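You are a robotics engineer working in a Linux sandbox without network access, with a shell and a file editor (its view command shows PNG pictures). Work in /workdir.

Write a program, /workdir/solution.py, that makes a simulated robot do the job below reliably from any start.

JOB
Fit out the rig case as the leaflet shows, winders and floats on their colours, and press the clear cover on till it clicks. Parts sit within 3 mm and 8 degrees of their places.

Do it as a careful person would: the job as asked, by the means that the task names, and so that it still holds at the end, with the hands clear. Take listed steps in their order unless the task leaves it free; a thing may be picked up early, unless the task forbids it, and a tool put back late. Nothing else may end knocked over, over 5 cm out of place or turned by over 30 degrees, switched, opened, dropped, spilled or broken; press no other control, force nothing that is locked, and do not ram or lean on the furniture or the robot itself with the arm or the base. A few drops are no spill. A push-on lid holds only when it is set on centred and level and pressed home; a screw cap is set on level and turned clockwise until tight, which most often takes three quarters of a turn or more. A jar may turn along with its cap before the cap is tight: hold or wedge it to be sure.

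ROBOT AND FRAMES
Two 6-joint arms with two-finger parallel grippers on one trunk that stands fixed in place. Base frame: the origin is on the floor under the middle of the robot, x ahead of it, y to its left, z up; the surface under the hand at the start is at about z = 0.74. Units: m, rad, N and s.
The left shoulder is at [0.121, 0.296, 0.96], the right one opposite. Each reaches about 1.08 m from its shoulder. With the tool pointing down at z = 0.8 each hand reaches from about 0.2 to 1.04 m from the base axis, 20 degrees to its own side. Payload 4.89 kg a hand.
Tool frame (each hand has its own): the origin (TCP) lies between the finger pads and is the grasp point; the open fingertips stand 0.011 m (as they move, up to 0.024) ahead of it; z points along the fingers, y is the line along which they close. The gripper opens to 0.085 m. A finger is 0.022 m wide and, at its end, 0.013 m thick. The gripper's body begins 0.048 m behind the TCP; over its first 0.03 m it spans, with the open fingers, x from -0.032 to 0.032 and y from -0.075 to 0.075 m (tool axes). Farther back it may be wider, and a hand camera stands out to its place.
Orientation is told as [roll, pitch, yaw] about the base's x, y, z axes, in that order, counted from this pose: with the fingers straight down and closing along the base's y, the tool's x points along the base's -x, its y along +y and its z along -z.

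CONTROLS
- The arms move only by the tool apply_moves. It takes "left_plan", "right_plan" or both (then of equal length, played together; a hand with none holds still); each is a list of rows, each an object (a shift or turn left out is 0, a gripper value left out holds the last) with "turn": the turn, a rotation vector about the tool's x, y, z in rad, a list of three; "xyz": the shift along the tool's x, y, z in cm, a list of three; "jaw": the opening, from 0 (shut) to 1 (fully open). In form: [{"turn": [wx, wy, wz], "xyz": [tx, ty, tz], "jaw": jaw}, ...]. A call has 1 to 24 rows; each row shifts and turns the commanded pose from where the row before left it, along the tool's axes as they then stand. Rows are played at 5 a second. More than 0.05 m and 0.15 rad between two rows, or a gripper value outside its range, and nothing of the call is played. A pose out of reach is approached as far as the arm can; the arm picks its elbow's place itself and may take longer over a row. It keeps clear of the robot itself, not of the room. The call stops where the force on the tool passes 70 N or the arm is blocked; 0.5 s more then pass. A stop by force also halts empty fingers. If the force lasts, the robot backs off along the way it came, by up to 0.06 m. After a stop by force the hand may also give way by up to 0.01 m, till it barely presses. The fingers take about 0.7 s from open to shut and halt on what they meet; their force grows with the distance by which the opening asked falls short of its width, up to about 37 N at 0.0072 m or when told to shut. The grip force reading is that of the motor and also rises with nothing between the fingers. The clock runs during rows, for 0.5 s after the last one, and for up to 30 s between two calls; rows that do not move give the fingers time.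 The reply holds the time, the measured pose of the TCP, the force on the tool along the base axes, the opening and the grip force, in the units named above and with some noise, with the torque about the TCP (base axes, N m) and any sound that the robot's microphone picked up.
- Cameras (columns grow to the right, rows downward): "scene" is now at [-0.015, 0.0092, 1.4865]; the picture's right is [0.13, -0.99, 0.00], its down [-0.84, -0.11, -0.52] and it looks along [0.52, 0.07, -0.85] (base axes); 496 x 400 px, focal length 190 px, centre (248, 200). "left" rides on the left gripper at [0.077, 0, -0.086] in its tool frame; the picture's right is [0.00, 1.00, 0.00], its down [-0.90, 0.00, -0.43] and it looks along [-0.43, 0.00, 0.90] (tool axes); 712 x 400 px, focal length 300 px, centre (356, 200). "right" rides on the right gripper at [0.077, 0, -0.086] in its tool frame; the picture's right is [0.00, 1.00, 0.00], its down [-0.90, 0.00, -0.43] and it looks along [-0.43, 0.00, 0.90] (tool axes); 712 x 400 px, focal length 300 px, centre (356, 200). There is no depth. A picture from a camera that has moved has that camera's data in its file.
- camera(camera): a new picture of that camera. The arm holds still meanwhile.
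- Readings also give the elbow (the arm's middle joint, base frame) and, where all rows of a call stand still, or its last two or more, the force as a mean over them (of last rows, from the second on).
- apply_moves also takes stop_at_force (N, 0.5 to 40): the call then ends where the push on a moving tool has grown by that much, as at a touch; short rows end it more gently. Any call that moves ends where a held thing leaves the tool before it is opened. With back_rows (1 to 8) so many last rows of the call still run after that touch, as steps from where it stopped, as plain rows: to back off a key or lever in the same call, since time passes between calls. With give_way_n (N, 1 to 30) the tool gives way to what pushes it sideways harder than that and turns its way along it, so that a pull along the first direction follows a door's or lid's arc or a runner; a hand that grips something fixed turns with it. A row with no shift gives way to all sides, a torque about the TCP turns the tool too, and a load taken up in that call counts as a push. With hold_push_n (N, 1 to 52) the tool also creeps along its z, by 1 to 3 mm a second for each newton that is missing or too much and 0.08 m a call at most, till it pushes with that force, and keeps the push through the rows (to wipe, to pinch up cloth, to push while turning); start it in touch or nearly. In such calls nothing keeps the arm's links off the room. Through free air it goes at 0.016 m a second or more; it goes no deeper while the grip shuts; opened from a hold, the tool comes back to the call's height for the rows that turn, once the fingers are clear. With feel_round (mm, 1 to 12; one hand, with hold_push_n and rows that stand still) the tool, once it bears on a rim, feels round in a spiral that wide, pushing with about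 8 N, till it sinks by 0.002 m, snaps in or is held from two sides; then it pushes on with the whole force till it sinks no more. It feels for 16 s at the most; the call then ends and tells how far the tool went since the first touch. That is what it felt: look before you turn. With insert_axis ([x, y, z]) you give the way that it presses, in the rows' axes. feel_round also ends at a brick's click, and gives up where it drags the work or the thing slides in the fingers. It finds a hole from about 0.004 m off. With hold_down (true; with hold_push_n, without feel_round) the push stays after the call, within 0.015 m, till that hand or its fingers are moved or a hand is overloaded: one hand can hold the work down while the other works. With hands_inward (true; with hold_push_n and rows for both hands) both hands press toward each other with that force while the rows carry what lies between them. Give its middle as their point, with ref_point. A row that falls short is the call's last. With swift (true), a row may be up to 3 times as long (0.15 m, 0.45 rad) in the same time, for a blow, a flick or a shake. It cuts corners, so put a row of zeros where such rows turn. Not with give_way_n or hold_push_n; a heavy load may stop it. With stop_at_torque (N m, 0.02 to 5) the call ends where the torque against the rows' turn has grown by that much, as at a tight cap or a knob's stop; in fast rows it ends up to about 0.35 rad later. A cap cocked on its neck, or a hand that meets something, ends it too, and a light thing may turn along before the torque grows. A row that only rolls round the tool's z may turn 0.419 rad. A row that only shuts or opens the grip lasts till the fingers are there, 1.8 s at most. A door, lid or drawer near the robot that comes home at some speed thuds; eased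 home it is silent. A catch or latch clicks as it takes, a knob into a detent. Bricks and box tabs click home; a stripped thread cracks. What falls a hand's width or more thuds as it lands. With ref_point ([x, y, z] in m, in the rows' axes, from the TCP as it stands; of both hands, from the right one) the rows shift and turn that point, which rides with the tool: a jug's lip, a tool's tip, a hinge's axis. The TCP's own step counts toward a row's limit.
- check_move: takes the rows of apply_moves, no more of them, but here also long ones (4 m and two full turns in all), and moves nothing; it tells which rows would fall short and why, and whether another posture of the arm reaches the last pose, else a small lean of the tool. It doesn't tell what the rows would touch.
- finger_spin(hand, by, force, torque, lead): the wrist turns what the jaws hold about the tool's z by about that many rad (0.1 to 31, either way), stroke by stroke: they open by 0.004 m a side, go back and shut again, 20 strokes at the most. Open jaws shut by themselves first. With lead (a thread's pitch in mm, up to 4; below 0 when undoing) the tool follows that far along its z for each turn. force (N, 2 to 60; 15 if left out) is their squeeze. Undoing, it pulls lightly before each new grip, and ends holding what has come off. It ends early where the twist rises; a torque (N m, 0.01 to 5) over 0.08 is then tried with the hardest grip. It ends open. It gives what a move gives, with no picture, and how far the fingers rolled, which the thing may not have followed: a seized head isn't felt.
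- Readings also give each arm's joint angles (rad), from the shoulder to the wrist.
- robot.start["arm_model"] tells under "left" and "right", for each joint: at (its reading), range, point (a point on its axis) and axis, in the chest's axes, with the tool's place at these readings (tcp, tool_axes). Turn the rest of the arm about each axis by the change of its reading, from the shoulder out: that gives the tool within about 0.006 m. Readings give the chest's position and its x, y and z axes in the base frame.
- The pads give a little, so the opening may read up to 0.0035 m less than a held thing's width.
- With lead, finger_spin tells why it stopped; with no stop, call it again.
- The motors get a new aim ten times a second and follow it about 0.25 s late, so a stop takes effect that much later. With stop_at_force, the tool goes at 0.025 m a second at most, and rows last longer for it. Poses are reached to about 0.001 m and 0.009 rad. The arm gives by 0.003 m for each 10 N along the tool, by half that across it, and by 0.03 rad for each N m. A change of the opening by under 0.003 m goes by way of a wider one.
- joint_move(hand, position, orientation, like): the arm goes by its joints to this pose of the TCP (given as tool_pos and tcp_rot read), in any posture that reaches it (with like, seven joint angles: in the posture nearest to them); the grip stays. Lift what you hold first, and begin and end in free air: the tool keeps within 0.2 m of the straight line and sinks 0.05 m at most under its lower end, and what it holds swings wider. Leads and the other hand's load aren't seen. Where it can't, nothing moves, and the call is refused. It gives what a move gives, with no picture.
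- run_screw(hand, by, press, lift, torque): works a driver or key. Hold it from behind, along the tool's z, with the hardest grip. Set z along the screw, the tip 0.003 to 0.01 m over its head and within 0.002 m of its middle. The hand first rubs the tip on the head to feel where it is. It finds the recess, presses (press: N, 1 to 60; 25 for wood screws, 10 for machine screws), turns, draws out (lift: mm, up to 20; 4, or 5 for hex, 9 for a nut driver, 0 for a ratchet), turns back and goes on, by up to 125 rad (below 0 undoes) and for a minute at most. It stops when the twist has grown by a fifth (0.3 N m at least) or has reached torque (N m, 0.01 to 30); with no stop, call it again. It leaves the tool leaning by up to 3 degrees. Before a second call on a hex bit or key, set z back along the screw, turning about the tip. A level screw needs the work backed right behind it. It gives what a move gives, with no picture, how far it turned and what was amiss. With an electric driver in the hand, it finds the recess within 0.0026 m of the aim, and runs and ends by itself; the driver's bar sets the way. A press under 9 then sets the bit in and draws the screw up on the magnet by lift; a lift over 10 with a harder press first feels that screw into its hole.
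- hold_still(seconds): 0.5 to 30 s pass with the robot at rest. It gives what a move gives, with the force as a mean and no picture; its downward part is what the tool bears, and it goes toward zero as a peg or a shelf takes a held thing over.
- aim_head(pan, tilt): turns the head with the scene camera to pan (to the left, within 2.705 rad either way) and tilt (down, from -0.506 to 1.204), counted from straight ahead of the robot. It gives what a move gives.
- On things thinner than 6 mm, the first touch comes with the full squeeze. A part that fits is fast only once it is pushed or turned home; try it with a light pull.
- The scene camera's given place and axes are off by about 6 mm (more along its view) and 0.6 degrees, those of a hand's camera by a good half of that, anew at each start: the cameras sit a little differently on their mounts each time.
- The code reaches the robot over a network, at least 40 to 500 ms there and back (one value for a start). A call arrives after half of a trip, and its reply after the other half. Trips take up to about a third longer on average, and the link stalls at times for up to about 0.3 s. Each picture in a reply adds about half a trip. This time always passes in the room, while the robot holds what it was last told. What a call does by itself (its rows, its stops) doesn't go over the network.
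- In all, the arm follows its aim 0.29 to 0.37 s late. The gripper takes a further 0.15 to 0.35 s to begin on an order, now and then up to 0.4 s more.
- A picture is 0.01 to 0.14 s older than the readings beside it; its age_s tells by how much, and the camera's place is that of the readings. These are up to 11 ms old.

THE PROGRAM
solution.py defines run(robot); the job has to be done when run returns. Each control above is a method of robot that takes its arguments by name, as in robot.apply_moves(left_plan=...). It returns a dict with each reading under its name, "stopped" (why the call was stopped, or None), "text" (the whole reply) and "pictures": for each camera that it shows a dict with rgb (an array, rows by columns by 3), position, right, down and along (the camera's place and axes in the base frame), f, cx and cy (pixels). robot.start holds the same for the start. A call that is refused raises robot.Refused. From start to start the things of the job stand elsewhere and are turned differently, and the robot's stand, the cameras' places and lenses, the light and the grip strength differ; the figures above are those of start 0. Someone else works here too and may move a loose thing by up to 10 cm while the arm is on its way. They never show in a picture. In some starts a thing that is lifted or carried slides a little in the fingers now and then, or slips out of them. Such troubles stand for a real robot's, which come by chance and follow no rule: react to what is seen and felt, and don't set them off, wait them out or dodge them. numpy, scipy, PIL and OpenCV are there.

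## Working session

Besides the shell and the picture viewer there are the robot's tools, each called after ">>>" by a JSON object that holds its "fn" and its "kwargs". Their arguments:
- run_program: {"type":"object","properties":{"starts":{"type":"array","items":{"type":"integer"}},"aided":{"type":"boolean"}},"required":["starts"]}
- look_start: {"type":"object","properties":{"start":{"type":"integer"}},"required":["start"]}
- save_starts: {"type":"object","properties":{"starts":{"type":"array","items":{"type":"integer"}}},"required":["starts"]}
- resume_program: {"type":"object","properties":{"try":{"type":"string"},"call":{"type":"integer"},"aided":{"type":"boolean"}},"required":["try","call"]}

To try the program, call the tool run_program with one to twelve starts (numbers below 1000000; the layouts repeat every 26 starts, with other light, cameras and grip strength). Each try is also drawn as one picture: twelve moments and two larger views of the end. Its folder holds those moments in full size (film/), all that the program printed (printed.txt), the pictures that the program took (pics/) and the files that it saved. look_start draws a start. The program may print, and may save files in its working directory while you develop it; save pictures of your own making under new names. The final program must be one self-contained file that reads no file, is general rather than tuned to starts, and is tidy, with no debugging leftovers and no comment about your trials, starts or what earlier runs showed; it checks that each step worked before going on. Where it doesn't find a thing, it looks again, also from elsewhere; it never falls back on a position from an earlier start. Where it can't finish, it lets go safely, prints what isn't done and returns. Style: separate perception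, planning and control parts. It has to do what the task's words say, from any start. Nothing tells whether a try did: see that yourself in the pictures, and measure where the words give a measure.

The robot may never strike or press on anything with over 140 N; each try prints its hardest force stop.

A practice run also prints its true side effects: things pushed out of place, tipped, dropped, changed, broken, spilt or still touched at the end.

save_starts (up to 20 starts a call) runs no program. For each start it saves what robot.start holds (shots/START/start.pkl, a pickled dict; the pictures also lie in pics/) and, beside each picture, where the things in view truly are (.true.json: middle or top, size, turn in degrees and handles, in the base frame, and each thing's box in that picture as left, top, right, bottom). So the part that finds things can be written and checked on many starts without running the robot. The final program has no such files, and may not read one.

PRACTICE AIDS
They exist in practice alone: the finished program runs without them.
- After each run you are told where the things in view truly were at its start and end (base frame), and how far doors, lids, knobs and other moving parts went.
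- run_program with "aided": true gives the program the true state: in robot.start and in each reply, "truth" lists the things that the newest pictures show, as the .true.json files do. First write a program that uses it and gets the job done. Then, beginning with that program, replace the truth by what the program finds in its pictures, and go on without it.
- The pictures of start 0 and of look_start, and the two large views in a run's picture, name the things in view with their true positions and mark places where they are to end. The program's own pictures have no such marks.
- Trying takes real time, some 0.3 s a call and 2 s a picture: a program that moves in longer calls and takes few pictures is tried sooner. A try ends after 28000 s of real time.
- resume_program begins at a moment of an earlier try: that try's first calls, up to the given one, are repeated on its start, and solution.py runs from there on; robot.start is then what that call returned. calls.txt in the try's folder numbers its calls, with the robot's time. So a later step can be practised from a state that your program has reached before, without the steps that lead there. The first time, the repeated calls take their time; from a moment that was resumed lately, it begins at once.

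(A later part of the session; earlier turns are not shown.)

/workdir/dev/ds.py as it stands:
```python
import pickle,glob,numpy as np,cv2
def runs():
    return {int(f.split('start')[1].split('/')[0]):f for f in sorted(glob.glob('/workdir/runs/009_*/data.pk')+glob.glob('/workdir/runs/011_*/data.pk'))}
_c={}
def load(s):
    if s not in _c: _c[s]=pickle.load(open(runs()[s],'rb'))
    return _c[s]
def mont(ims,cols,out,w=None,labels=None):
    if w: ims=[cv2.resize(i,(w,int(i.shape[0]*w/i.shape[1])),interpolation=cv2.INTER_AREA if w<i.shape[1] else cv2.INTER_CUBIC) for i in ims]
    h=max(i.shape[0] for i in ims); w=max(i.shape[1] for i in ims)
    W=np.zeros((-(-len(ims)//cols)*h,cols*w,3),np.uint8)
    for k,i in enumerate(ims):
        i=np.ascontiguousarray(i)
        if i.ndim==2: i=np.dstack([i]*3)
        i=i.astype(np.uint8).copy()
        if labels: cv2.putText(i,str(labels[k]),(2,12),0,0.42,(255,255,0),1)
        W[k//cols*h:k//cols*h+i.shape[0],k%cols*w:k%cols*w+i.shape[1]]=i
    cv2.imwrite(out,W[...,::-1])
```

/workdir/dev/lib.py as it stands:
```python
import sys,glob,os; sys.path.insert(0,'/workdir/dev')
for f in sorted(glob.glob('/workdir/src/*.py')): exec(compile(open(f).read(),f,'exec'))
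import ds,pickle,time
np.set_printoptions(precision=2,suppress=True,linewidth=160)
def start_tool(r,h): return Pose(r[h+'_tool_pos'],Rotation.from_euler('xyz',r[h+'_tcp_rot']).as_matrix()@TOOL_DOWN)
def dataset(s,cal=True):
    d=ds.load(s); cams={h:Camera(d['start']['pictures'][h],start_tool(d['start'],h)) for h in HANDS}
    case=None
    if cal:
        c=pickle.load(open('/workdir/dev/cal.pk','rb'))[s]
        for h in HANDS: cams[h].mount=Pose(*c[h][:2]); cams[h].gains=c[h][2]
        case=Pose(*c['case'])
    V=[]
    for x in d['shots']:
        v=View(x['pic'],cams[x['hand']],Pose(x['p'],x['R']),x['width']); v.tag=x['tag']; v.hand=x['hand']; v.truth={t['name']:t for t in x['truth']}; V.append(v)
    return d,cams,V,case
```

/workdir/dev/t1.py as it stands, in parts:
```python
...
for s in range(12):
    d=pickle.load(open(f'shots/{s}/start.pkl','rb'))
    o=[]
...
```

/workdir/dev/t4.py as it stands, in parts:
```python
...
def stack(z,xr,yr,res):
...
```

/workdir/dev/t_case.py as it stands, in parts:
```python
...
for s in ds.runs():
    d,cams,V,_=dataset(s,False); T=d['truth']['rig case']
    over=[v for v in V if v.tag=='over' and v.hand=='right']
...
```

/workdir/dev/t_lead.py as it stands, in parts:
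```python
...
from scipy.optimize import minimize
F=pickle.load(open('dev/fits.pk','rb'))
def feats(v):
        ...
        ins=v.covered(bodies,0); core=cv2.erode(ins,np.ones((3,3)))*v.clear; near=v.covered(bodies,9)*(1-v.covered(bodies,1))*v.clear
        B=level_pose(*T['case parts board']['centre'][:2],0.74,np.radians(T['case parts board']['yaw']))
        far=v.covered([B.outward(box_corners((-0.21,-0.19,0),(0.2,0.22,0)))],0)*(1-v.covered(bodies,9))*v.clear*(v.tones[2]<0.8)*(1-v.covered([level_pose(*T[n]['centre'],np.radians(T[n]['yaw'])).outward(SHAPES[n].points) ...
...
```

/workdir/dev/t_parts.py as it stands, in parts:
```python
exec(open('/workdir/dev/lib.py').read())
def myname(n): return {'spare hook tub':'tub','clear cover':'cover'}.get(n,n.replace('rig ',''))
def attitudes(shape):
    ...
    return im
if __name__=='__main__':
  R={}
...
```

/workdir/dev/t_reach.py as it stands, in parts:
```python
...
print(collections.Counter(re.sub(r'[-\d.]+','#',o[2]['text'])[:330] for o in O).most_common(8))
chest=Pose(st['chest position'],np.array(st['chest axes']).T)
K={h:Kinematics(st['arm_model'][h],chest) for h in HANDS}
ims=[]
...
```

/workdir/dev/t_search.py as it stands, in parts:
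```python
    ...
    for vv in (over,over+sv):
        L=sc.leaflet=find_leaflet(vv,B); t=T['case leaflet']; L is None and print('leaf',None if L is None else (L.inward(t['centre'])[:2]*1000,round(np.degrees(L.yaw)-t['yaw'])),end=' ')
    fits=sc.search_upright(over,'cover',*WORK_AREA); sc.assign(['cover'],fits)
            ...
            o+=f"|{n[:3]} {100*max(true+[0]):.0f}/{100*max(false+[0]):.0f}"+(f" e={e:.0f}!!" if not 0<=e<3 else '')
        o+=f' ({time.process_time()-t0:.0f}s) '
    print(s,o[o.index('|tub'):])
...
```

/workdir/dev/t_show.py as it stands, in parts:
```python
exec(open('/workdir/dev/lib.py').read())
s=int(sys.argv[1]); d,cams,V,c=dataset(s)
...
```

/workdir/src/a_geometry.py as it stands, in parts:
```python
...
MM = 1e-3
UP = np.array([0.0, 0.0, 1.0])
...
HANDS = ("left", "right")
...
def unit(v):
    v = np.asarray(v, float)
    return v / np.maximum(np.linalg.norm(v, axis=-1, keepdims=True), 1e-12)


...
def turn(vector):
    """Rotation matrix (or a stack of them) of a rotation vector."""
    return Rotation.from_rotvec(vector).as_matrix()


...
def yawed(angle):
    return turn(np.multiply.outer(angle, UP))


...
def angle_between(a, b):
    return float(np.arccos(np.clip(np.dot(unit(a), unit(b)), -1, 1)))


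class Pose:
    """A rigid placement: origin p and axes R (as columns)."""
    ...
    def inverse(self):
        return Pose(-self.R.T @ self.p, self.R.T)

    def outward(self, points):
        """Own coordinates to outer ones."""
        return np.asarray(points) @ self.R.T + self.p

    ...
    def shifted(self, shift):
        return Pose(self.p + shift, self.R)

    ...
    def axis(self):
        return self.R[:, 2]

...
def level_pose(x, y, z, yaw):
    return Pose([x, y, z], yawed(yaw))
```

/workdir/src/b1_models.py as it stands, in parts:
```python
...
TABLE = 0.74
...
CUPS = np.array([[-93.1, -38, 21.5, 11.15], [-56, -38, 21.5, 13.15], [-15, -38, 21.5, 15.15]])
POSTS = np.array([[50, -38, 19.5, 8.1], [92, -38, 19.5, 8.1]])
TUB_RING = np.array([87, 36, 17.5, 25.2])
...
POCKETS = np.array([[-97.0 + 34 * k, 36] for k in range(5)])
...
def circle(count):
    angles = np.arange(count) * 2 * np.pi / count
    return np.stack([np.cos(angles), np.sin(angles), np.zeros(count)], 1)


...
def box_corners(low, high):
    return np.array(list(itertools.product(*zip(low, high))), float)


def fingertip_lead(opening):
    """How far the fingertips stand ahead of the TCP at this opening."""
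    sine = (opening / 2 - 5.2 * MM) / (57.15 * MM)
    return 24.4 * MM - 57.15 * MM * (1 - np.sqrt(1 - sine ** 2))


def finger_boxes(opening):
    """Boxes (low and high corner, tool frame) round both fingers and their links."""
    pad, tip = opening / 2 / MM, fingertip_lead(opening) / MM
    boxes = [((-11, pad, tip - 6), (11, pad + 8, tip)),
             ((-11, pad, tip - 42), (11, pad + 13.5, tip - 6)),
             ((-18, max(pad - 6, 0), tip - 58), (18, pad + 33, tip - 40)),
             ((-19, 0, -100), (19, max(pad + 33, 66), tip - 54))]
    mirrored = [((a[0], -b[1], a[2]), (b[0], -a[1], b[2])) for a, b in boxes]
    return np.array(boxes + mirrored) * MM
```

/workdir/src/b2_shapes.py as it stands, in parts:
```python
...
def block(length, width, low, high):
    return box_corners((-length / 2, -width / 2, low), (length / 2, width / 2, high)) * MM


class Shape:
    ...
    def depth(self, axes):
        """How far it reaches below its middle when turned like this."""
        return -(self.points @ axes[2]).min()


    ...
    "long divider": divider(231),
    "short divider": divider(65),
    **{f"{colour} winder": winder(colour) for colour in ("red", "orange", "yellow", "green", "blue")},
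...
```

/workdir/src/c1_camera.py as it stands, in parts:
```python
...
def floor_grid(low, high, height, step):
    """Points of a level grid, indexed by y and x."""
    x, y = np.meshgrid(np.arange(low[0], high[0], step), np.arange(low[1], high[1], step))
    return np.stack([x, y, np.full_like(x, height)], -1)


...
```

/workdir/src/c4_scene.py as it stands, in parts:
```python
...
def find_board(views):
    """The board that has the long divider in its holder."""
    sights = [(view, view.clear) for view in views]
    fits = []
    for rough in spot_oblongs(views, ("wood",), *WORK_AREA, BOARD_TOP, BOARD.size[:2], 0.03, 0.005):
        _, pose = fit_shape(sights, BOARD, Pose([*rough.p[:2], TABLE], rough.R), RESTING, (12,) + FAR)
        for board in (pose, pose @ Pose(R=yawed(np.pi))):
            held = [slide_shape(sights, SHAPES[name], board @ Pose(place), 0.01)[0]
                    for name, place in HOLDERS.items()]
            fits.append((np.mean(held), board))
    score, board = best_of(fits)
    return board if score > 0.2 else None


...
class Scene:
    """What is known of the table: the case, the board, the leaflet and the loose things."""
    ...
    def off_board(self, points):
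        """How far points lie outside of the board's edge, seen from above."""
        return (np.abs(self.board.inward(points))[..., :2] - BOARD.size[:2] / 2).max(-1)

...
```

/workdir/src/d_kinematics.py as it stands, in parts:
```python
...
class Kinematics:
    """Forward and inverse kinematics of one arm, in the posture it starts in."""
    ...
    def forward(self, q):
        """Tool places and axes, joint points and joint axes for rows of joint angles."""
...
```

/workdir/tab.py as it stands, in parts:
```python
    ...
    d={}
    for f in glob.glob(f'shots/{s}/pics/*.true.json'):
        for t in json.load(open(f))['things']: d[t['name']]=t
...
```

```bash
cd /workdir; cat > src/b3_places.py <<'E'

# The board's holders as boxes: middle x and y, half length, half width and top, in mm.
BOARD_FIXTURES = ([(x, 95, 12.5, 25, 27) for x in (-110, -55, 0, 55, 110)]
                  + [(x, -38, 8.5, 8.5, 27) for x in (-64, 128)]
                  + [(x, -38, radius, radius, 19) for x, radius in ((-128, 13), (0, 11), (64, 15))]
                  + [(x, 20, 8, 7, 26) for x in (-110, 110)]
                  + [(-70, -105, 35, 7, 26)])
CASE_BLOCK = block(247, 151, 0, 24)
COVER_BLOCK = block(247, 151, -42, 20)
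CASE_FLOOR = 5
WINDER_COLOURS = ("red", "orange", "yellow", "green", "blue")
FLOAT_COLOURS = ("orange", "white")
SINKERS = ("small sinker", "medium sinker", "large sinker")


def upright(shape):
    """The axes of a thing that stands as it does in the case."""
    return turn([0, np.pi / 2, 0]) if shape.kind == "winder" else np.eye(3)


def seats(pocket_colours, post_colours):
    """Each thing's place in the case, given the colours of the pockets and posts in their order."""
    spots = {"long divider": (0, 0), "short divider": (17.5, -35), "tub": TUB_RING[:2], "cover": (0, 0),
             **dict(zip(SINKERS, CUPS[:, :2])),
             **{f"{colour} winder": spot for colour, spot in zip(pocket_colours, POCKETS)},
             **{f"{colour} float": spot for colour, spot in zip(post_colours, POSTS[:, :2])}}
    places = {}
    for name, spot in spots.items():
        shape = SHAPES[name]
        axes = yawed(np.pi / 2) if name == "short divider" else upright(shape)
        height = (shape.size[2] / 2 + 21 * MM if name == "cover" else shape.depth(axes) + CASE_FLOOR * MM)
        places[name] = Pose([*np.multiply(spot, MM), height], axes)
    return places
E
cat > src/e1_terrain.py <<'E'


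# ---------------------------------------------------------------- planning: free room

HAND_BODY = np.array([((-32, -45, -100), (32, 45, -48)), ((-52, -17, -116), (-30, 17, -79)),
                      ((30, -16, -116), (97, 16, -82)), ((-36, -36, -200), (36, 36, -100))]) * MM
WRIST_RADIUS = 0.07


def box_surface(low, high, spacing):
    lines = [np.linspace(a, b, int(np.ceil((b - a) / spacing)) + 1) for a, b in zip(low, high)]
    points = np.stack(np.meshgrid(*lines), -1).reshape(-1, 3)
    return points[(np.isclose(points, low) | np.isclose(points, high)).any(1)]


@functools.cache
def hand_surface(opening_mm):
    """Points (tool frame) all over the hand at this opening."""
    fingers = finger_boxes(opening_mm * MM)
    return np.vstack([box_surface(*box, (3 if box[1, 2] > -0.02 else 6) * MM) for box in fingers]
                     + [box_surface(*box, 9 * MM) for box in HAND_BODY])


def hand_corners(opening):
    return np.vstack([box_corners(*box) for box in (*finger_boxes(opening), *HAND_BODY)])


def obstacles(scene, without):
    """Convex bodies round all that is known to stand on the table."""
    bodies = [scene.case.outward(CASE_BLOCK), scene.board.outward(BOARD.points)] + scene.bodies(without)
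    bodies += [scene.board.outward(block(2 * length, 2 * width, 0, top) + [x * MM, y * MM, 0])
               for x, y, length, width, top in BOARD_FIXTURES]
    if "cover" in scene.poses and "cover" not in without:
        bodies.append(scene.poses["cover"].outward(COVER_BLOCK))
    if scene.leaflet is not None:
        for share in np.arange(0, 1, 0.05):
            half = LEAFLET_WIDTH / 2 + (0.01 if share < 0.3 else 0.8)
            corners = box_corners((-half, share * LEAFLET_DEPTH - 0.005, 0),
                                  (half, LEAFLET_DEPTH + 0.1, (share + 0.05) * LEAFLET_HEIGHT))
            bodies.append(scene.leaflet.outward(corners))
    return bodies


class Terrain:
    """How high things stand on the table, in mm on a 1 mm grid, widened by each of the margins."""

    CORNER, CELLS = np.array([-0.1, -0.9]), (1800, 1400)
    MARGINS = (1, 2, 3, 5, 8)

    def __init__(self, bodies):
        heights = np.zeros(self.CELLS, np.uint8)
        for corners in sorted(bodies, key=lambda corners: corners[:, 2].max()):
            hull = cv2.convexHull(np.round((corners[:, :2] - self.CORNER) / MM).astype(np.int32))
            cv2.fillConvexPoly(heights, hull, int(np.clip((corners[:, 2].max() - TABLE) / MM + 0.5, 0, 255)))
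        self.heights = heights
        self.widened = [cv2.dilate(heights, cv2.getStructuringElement(cv2.MORPH_ELLIPSE, (2 * margin + 1,) * 2))
                        for margin in self.MARGINS]
        self.coarse = cv2.dilate(heights, np.ones((2 * int(WRIST_RADIUS / MM),) * 2, np.uint8))

    def level(self, heights, points):
        cells = np.round((points[..., :2] - self.CORNER) / MM).astype(int)
        return TABLE + MM * heights[cells[..., 1].clip(0, self.CELLS[0] - 1), cells[..., 0].clip(0, self.CELLS[1] - 1)]

    def room(self, points):
        """The widest margin (mm) by which the points keep clear, when lowered to their place."""
        points = points[points[:, 2] < self.level(self.widened[-1], points) + 0.8 * MM]
        room = 0
        for margin, heights in zip(self.MARGINS, self.widened):
            if (points[:, 2] < self.level(heights, points) + 0.8 * MM).any():
                break
            room = margin
        return room

    def clears_wrist(self, joints):
        """For rows of joint points: whether forearm and wrist stay over everything."""
        points = np.concatenate([joints[:, 3:], (joints[:, 2:3] + joints[:, 3:4]) / 2], 1)
        return (points[..., 2] - WRIST_RADIUS > self.level(self.coarse, points)).all(1)
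E
cat > src/e2_grasps.py <<'E'


# ---------------------------------------------------------------- planning: grips and transfers

PAD = 11 * MM
STEEPEST = np.radians(58)


class Grip:
    """A way to hold a thing: the tool's pose in the thing's frame, and the width between the pads.

    Made from the middle of the fingertips, the way the fingers point and the line they close on."""

    def __init__(self, tips, along, closing, width, cost=0.0):
        along = unit(along)
        self.tool = Pose(np.subtract(tips, fingertip_lead(width) * along),
                         np.column_stack([np.cross(closing, along), closing, along]))
        self.width, self.cost = width, cost


def slanted_grips(shape):
    """Grips across a round thing that serve both where its axis is level and where it is upright."""
    radius, half = shape.size[0] / 2, shape.size[2] / 2
    for degrees, cost in ((45, 2.0), (38, 2.5), (52, 2.5), (33, 3.0), (57, 3.0)):
        sine, cosine = np.sin(np.radians(degrees)), np.cos(np.radians(degrees))
        for low, extra in ((2 * MM, 0.0), (4.5 * MM, 2.0)):
            across = min(radius - low - PAD * cosine, PAD * cosine)
            height = -2 * MM if shape.kind == "float" else low - half + PAD * sine
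            for side in (1, -1):
                yield Grip([across, 0, height], [sine, 0, -cosine], [0, side, 0], 2 * radius, cost + extra)


@functools.cache
def grips_of(name):
    shape = SHAPES[name]
    top, width = shape.size[2] / 2, shape.size[1]
    if shape.kind == "winder":
        grips = [Grip([-height * MM, 0, 0], [1, 0, 0], UP, shape.size[2], cost)
                 for height, cost in ((5, 0), (10, 1.5), (14, 3))]
    else:
        heights = {"divider": [top - 18 * MM, top - 12 * MM], "cover": [top - 14 * MM], "tub": [4 * MM, 7 * MM],
                   "sinker": [13 * MM - top, 17 * MM - top], "float": [-3 * MM, 0]}[shape.kind]
        shifts = {"long divider": (0, 20, -20, 40, -40), "short divider": (0, 10, -10)}.get(name, (0,))
        grips = [Grip([shift * MM, 0, height], -UP, [0, 1, 0], 14 * MM if name == "cover" else width,
                      1.5 * rank + abs(shift) / 15)
                 for rank, height in enumerate(heights) for shift in shifts]
    return sorted(grips + (list(slanted_grips(shape)) if shape.round else []), key=lambda grip: grip.cost)


def likenesses(shape):
    """The turns that leave a thing looking the same."""
    count = 24 if shape.round else 2
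    turns = list(yawed(np.arange(count) * 2 * np.pi / count))
    if shape.kind == "winder":
        turns += [axes @ turn([np.pi, 0, 0]) for axes in turns]
    return [Pose(R=axes) for axes in turns]


def plumbed(shape, pose):
    """The same pose of a round thing, with its x pointing as far down as it can."""
    if not shape.round or abs(pose.axis[2]) > 0.995:
        return pose
    across = unit(np.cross(UP, pose.axis))
    return Pose(pose.p, np.column_stack([np.cross(across, pose.axis), across, pose.axis]))


class Stance:
    """Where the tool stands to take or leave a thing, and how far the fingers open there."""

    def __init__(self, thing, tool, opening, joints, cost):
        self.thing, self.tool, self.opening, self.joints, self.cost = thing, tool, opening, joints, cost


def stances(arm, terrain, things, grip, gaps):
    """The free and reachable stances for this grip at any of the thing's poses, best first."""
    pairs = [(thing, thing @ grip.tool) for thing in things]
    pairs = [(thing, tool) for thing, tool in pairs if -tool.axis[2] > np.cos(STEEPEST)
             and abs(tool.R[2, 1]) < 0.8 and terrain.room(tool.outward(hand_surface(round(grip.width / MM))))]
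    if not pairs:
        return []
    joints, room = arm.inverse([tool for _, tool in pairs] + [tool.shifted(0.09 * UP) for _, tool in pairs])
    slack = np.minimum(*np.split(room, 2))
    joints = joints[:len(pairs)]
    found = []
    for (thing, tool), q, free, clear in zip(pairs, joints, slack, terrain.clears_wrist(arm.forward(joints)[2])):
        if free < 0.04 or not clear:
            continue
        rooms = [(terrain.room(tool.outward(hand_surface(round(grip.width / MM + 2 * gap)))), gap) for gap in gaps]
        cost, gap = min((4 / margin + 6 / gap if margin else np.inf, gap) for margin, gap in rooms)
        cost += 2 * angle_between(tool.axis, -UP) + 8 * max(0, 0.3 - free) + 0.15 * abs(q[5])
        cost += 20 * max(0, 0.22 - tool.outward([0.09, 0, -0.1])[0])
        if np.isfinite(cost):
            found.append(Stance(thing, tool, min(grip.width + 2 * gap * MM, 0.085), q, cost))
    return sorted(found, key=lambda stance: stance.cost)


class Transfer:
    """One hand's way of taking a thing and leaving it elsewhere."""

    def __init__(self, hand, grip, take, leave):
        self.hand, self.grip, self.take, self.leave = hand, grip, take, leave
        self.cost = grip.cost + take.cost + leave.cost + 0.1 * abs(take.joints[5] - leave.joints[5])


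class Planner:
    """Plans how the hands can move one thing among all the others."""

    TAKE_GAPS, LEAVE_GAPS = (9, 6, 4, 2.5), (4, 2.5)

    def __init__(self, arms, scene, name):
        self.arms, self.scene, self.name, self.shape = arms, scene, name, SHAPES[name]
        self.terrain = Terrain(obstacles(scene, [name]))

    def alike(self, pose):
        pose = plumbed(self.shape, pose)
        return [pose @ likeness for likeness in likenesses(self.shape)]

    def leaving(self, hand, grip, goals):
        poses = [pose for goal in goals for pose in self.alike(goal)]
        return stances(self.arms[hand], self.terrain, poses, grip, self.LEAVE_GAPS)

    def transfers(self, start, goals):
        """Ways to bring the thing from one pose to any of the goals, best first."""
        found = []
        for grip in grips_of(self.name):
            if found and grip.cost > min(transfer.grip.cost for transfer in found) + 1.6:
                break
            for hand, arm in self.arms.items():
                takes = stances(arm, self.terrain, self.alike(start), grip, self.TAKE_GAPS)
                leaves = self.leaving(hand, grip, goals) if takes else []
                found += [Transfer(hand, grip, take, leave) for take in takes[:8] for leave in leaves[:8]]
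        return sorted(found, key=lambda transfer: transfer.cost)

    def free_spots(self, near):
        """Points on the flat of the board or table with room all round, the handiest first."""
        scene = self.scene
        known = [scene.board.outward(BOARD.points), scene.case.outward(CASE_BLOCK)] + scene.bodies()
        if scene.leaflet is not None:
            known.append(scene.leaflet.outward(block(LEAFLET_WIDTH / MM, 0, 0, 0)))
        hull = cv2.convexHull(np.vstack(known)[:, :2].astype(np.float32))
        grid = floor_grid(hull.min((0, 1)), hull.max((0, 1)), 0, 0.01).reshape(-1, 3)
        grid = grid[[cv2.pointPolygonTest(hull, (float(x), float(y)), True) > 0.03 for x, y, _ in grid]]
        grid[:, 2] = self.terrain.level(self.terrain.heights, grid)
        radii = np.arange(3, 60, 3) * MM
        rings = self.terrain.level(self.terrain.heights, grid[:, None, None] + np.multiply.outer(radii, circle(72)))
        steps = rings - grid[:, None, None, 2]
        blocked = (steps > MM).any(2) | ((steps < -MM).any(2) & (radii < self.shape.size[0] / 2 + 8 * MM))
        room = np.where(blocked.any(1), radii[blocked.argmax(1)], radii[-1])
        cost = np.linalg.norm((grid - near)[:, :2], axis=1) - 8 * room
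        usable = (grid[:, 2] < BOARD_TOP + MM) & (room > self.shape.size[0] / 2 + 10 * MM)
        spots = []
        for spot in grid[usable][np.argsort(cost[usable])]:
            if all(np.linalg.norm(spot - other) > 0.05 for other in spots):
                spots.append(spot)
        return spots

    def standing_at(self, spot):
        axes = upright(self.shape)
        yaws = np.arange(8) * np.pi / 8 if self.shape.kind == "winder" else [0.0]
        return [Pose(spot + self.shape.depth(axes) * UP, yawed(yaw) @ axes) for yaw in yaws]

    def stopovers(self, start, seat):
        """Ways to stand the thing on a free spot from which it can be brought to its seat."""
        for spot in self.free_spots((start.p + seat.p) / 2)[:12]:
            for transfer in self.transfers(start, self.standing_at(spot))[:3]:
                if self.transfers(transfer.leave.thing, [seat]):
                    yield transfer
E
sed -i 's/boxes = \[((-11, pad, tip - 6), (11, pad + 8, tip)),/boxes = [((-11, pad, tip - 6), (11, pad + 10, tip)),/' src/b1_models.py
cat > dev/t_plan.py <<'E'
exec(open('/workdir/dev/lib.py').read())
import json
def myname(n): return {'spare hook tub':'tub','clear cover':'cover'}.get(n,n.replace('rig ',''))
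F=pickle.load(open('dev/fits.pk','rb'))
F={(s%26,n):v for (s,n),v in F.items()}
def truth_scene(s):
    T={}
    for f in glob.glob(f'shots/{s}/pics/*.true.json'):
        for t in json.load(open(f))['things']: T[t['name']]=t
    sc=Scene(); L=lambda t:level_pose(*t['centre'][:2],TABLE,np.radians(t['yaw']))
    sc.case=L(T['rig case']); sc.board=L(T['case parts board']); sc.leaflet=L(T['case leaflet'])@Pose([0,-0.095,0])
    for n,t in T.items():
        m=myname(n)
        if m not in SHAPES: continue
        if (s,m) in F: sc.poses[m]=Pose(*F[s,m]); continue
        R=yawed(np.radians(t['yaw'])); sh=SHAPES[m]
        if t['tilt'] and sh.kind!='winder':
            best=None
            for a in np.radians(np.arange(0,360,5)):
                A=yawed(a)@turn([0,np.radians(t['tilt']),0]); q=sc.off_board(np.array(t['centre'])+A[:,2]*0.02)
                if best is None or q>best[0]: best=q,A
            R=best[1]
        elif sh.kind=='winder': R=R@turn([0,np.radians(90-t['tilt']),0])
        sc.poses[m]=Pose(t['centre'],R)
    st=pickle.load(open(f'shots/{s}/start.pkl','rb'))
    chest=Pose(st['chest position'],np.array(st['chest axes']).T)
    return sc,{h:Kinematics(st['arm_model'][h],chest) for h in HANDS}
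if __name__=='__main__':
  S=seats(WINDER_COLOURS,FLOAT_COLOURS)
  for s in [int(a) for a in sys.argv[1:]] or range(26):
    sc,K=truth_scene(s); o=''; t0=time.process_time()
    for n in SHAPES:
        if n not in sc.poses: o+=f' {n[:3]}:-'; continue
        P=Planner(K,sc,n); seat=sc.case@S[n]; tr=P.transfers(sc.poses[n],[seat]); tag=''
        if not tr: tr=list(itertools.islice(P.stopovers(sc.poses[n],seat),1)); tag='*'
        if not tr: o+=f' {n}:NONE!!'
        else:
            t=tr[0]; hs={x.hand[0] for x in tr}
            o+=f" {n[:3]}{tag}:{''.join(sorted(hs))}{t.cost:.0f}"+(f"(g{t.grip.cost:.1f})" if t.grip.cost else '')
        sc.poses[n]=seat
    print(s,o,f'{time.process_time()-t0:.0f}s',flush=True)
E
(python3 dev/t_plan.py $(seq 0 12) > v/o1.txt 2>&1 & python3 dev/t_plan.py $(seq 13 25) > v/o2.txt 2>&1; wait); cat v/o1.txt v/o2.txt
```

```text
0  lon:lr3 sho:lr4 red:lr4 ora:lr12(g3.0) yel:lr12(g3.0) green winder:NONE!! blue winder:NONE!! tub:lr8 sma:- med:- large sinker:NONE!! ora:lr4 whi:l4 cov:lr3 79s
1  lon:lr3 sho:lr3 red*:r10(g2.0) orange winder:NONE!! yellow winder:NONE!! green winder:NONE!! blue winder:NONE!! tub:NONE!! sma:- medium sinker:NONE!! large sinker:NONE!! ora:lr4 whi:lr4 cov:lr3 138s
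2  lon:lr3 sho:l4 red:lr4 orange winder:NONE!! yellow winder:NONE!! green winder:NONE!! blue winder:NONE!! tub:lr7 sma:- med:- large sinker:NONE!! ora:l4 whi:l4 cov:lr3 91s
3  lon:lr5(g1.3) sho:lr3 red:lr4 orange winder:NONE!! yellow winder:NONE!! green winder:NONE!! blue winder:NONE!! tub:lr8 sma:- medium sinker:NONE!! large sinker:NONE!! ora:lr4 whi:l4 cov:lr3 136s
Traceback (most recent call last):
  File "/workdir/dev/t_plan.py", line 31, in <module>
    sc,K=truth_scene(s); o=''; t0=time.process_time()
         ~~~~~~~~~~~^^^
  File "/workdir/dev/t_plan.py", line 11, in truth_scene
    sc.case=L(T['rig case']); sc.board=L(T['case parts board']); sc.leaflet=L(T['case leaflet'])@Pose([0,-0.095,0])
                                         ~^^^^^^^^^^^^^^^^^^^^
KeyError: 'case parts board'
Traceback (most recent call last):
  File "/workdir/dev/t_plan.py", line 31, in <module>
    sc,K=truth_scene(s); o=''; t0=time.process_time()
         ~~~~~~~~~~~^^^
  File "/workdir/dev/t_plan.py", line 11, in truth_scene
    sc.case=L(T['rig case']); sc.board=L(T['case parts board']); sc.leaflet=L(T['case leaflet'])@Pose([0,-0.095,0])
                                                                              ~^^^^^^^^^^^^^^^^
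KeyError: 'case leaflet'
```

```bash
cd /workdir; python3 - <<'E'
import re
p='src/e2_grasps.py'; s=open(p).read()
s=s.replace('"sinker": [13 * MM - top, 17 * MM - top]','"sinker": [top - 23 * MM, top - 20 * MM]')
s=s.replace("(9, 6, 4, 2.5), (4, 2.5)","(9, 6, 4, 2.5), (4, 2.5, 1.5)")
open(p,'w').write(s)
p='src/b1_models.py'; s=open(p).read()
s=s.replace("(11, pad + 13.5, tip - 6)","(11, pad + 13, tip - 6)")
open(p,'w').write(s)
p='src/b3_places.py'; s=open(p).read()
s=s.replace('''

def upright''','''SHORT_FALL = {"small sinker": 7.5 * MM, "medium sinker": 3.5 * MM}


def upright''')
open(p,'w').write(s)
p='dev/t_plan.py'; s=open(p).read()
s=s.replace("sc.board=L(T['case parts board']); sc.leaflet=L(T['case leaflet'])@Pose([0,-0.095,0])","sc.board=L(T['case parts board']) if 'case parts board' in T else L(T['long divider'])@Pose([0,-0.02,0]); sc.leaflet=L(T['case leaflet'])@Pose([0,-0.095,0]) if 'case leaflet' in T else None")
s=s.replace("seat=sc.case@S[n];","seat=(sc.case@S[n]).shifted(SHORT_FALL.get(n,0)*UP);")
open(p,'w').write(s)
E
(python3 dev/t_plan.py $(seq 0 12) > v/o1.txt 2>&1 & python3 dev/t_plan.py $(seq 13 25) > v/o2.txt 2>&1; wait); cat v/o1.txt v/o2.txt
```

```text
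0  lon:lr3 sho:lr4 red:lr4 ora:lr8 yel:lr7 gre:lr7 blu:lr8 tub:lr6 sma:- med:- lar:lr4 ora:lr4 whi:l4 cov:lr3 2s
1  lon:lr3 sho:lr3 red*:r10(g2.0) ora:lr8 yel:lr7 gre*:r8(g2.0) blu:lr7 tub:NONE!! sma:- med:l3 lar:lr4 ora:lr4 whi:lr4 cov:lr3 7s
2  lon:lr3 sho:l4 red:lr4 ora:lr7 yel:lr8 gre:lr8 blu:lr8 tub:lr7 sma:- med:- lar:lr4 ora:l4 whi:l4 cov:lr3 2s
3  lon:lr5(g1.3) sho:lr3 red:lr4 ora:lr7 yel:lr7 gre:lr7 blu:lr7 tub:lr6 sma:- med:lr3 lar:lr3 ora:lr4 whi:l4 cov:lr3 2s
4  lon:lr4 sho:lr3 red:lr3 ora:lr7 yel:lr7 gre*:l15(g5.0) blu:lr7 tub:lr6 sma*:l9(g2.0) med:lr4 lar:lr4 ora:lr4 whi:lr4 cov:lr4 4s
5  lon:lr3 sho:lr5 red:lr4 ora:lr7 yel:lr7 gre:lr8 blu:lr8 tub:r8 sma:- med:lr3 lar:lr4 ora:l4 whi:l4 cov:lr3 2s
6  lon:lr3 sho:l4 red:lr4 ora:lr7 yel:lr7 gre:lr7 blu:lr7 tub:lr6 sma:- med:lr4 lar:lr4 ora:l6 whi:l5 cov:lr3 2s
7  lon:lr3 sho:lr4 red:lr3 ora:lr7 yel:lr7 gre:lr7 blu:lr7 tub:lr7 sma:lr3 med:lr3 lar:lr3 ora:lr4 whi:lr4 cov:lr3 2s
8  lon:lr5(g1.3) sho:lr6(g0.7) red:lr3 ora:lr7 yel:lr7 gre:lr6 blu:l7 tub:lr6 sma:l3 med:lr4 lar*:r11(g4.0) ora:lr4 whi:l4 cov:lr3 3s
9  lon:lr3 sho:lr4 red:lr4 ora:lr7 yel:lr7 gre:lr8 blu*:l8(g2.0) tub:lr6 sma:- med:lr3 lar:lr4 ora:lr4 whi:l4 cov:lr4 4s
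10  lon:lr3 sho:lr3 red:lr4 ora:lr7 yel:lr7 gre:lr7 blu:lr7 tub:lr6 sma*:r9(g2.0) med:lr3 lar:lr4 ora:lr4 whi:lr4 cov:r4 3s
11  lon:lr3 sho:lr4 red:lr4 ora:lr8 yel:lr7 gre:lr8 blu:lr8 tub:lr6 sma:- med:lr3 lar:lr4 ora:lr4 whi:l4 cov:lr4 2s
12  lon:lr3 sho:lr4 red:lr4 ora:lr7 yel:lr7 gre:lr7 blu*:l9(g2.0) tub:lr6 sma:- med:lr3 lar:lr4 ora:lr4 whi:lr4 cov:lr3 4s
13  lon:lr4 sho:lr4 red:lr4 ora*:r8(g2.5) yel:lr7 gre:lr7 blu:lr7 tub:lr6 sma:lr3 med:lr3 lar:l4 ora:lr4 whi:lr4 cov:r4 4s
14  lon:lr3 sho:l4 red:lr4 ora:lr8 yel:lr8 gre:lr8 blu:lr7 tub:lr6 sma:lr3 medium sinker:NONE!! lar:l4 ora:l4 whi:l4 cov:lr3 3s
15  lon:lr4 sho:lr4 red:lr4 ora:lr8 yel*:l8(g2.0) gre:lr8 blu:lr8 tub:lr6 sma:- med*:l11(g4.0) large sinker:NONE!! ora:lr4 whi:lr4 cov:lr3 6s
16  lon:lr3 sho:lr4 red:lr3 ora:lr7 yel:lr8 gre:lr11 blu:lr7 tub:r6 sma:- med:- lar:lr4 ora:lr4 whi:lr4 cov:lr3 2s
17  lon:lr4 sho:r4 red:lr4 ora:lr8 yel:lr7 gre:lr8 blu:r8 tub:r6 sma:- medium sinker:NONE!! lar:lr4 ora:r4 whi*:r10(g3.0) cov:r3 3s
18  lon:lr5 sho:lr3 red:lr3 ora:lr7 yel:lr7 gre:lr7 blu:lr8 tub:r6 sma:lr3 medium sinker:NONE!! lar:lr4 ora:lr4 whi:lr4 cov:r4 3s
19  lon:lr5 sho:lr4 red:lr4 ora:lr7 yel:lr8 gre:lr7 blu:lr7 tub:lr6 sma:- med*:l8(g2.0) lar:lr4 ora:lr4 whi:lr4 cov:r4 3s
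20  lon:lr3 sho:lr6(g0.7) red:lr4 ora:lr7 yel:lr7 gre:l8 blu:lr7 tub:lr6 sma:lr4 med:lr3 lar:lr4 ora:l4 whi:lr4 cov:lr3 2s
21  lon:lr4 sho:lr4 red*:l9(g2.0) ora:lr7 yel:lr7 gre:lr7 blu:lr7 tub:lr6 sma:- med:lr3 lar:lr3 ora:lr4 whi:lr4 cov:lr3 3s
22  lon:lr3 sho:l4 red:lr5 ora:lr8 yel:lr8 gre:lr8 blu*:r11(g4.5) tub:lr6 sma:- med:lr4 lar:l4 ora:l4 whi:l4 cov:lr3 3s
23  lon:lr4 sho:lr7(g0.7) red*:r8(g2.0) ora:lr8 yel:lr9 gre:lr7 blu:lr7 tub:lr6 sma:- med:lr3 lar:lr4 ora:lr4 whi:lr4 cov:r4 4s
24  lon:lr3 sho:lr3 red:lr4 ora*:r9(g2.0) yel:lr8 gre:lr8 blu:lr8 tub:lr6 sma:lr3 med:lr4 lar*:l8(g2.0) ora:lr4 whi:lr4 cov:lr3 4s
25  lon:lr4 sho:lr3 red:lr3 ora:lr7 yel:lr7 gre:l8 blu:lr7 tub:lr6 sma:lr3 med:l3 lar:lr4 ora:lr4 whi:l3 cov:lr3 2s
```

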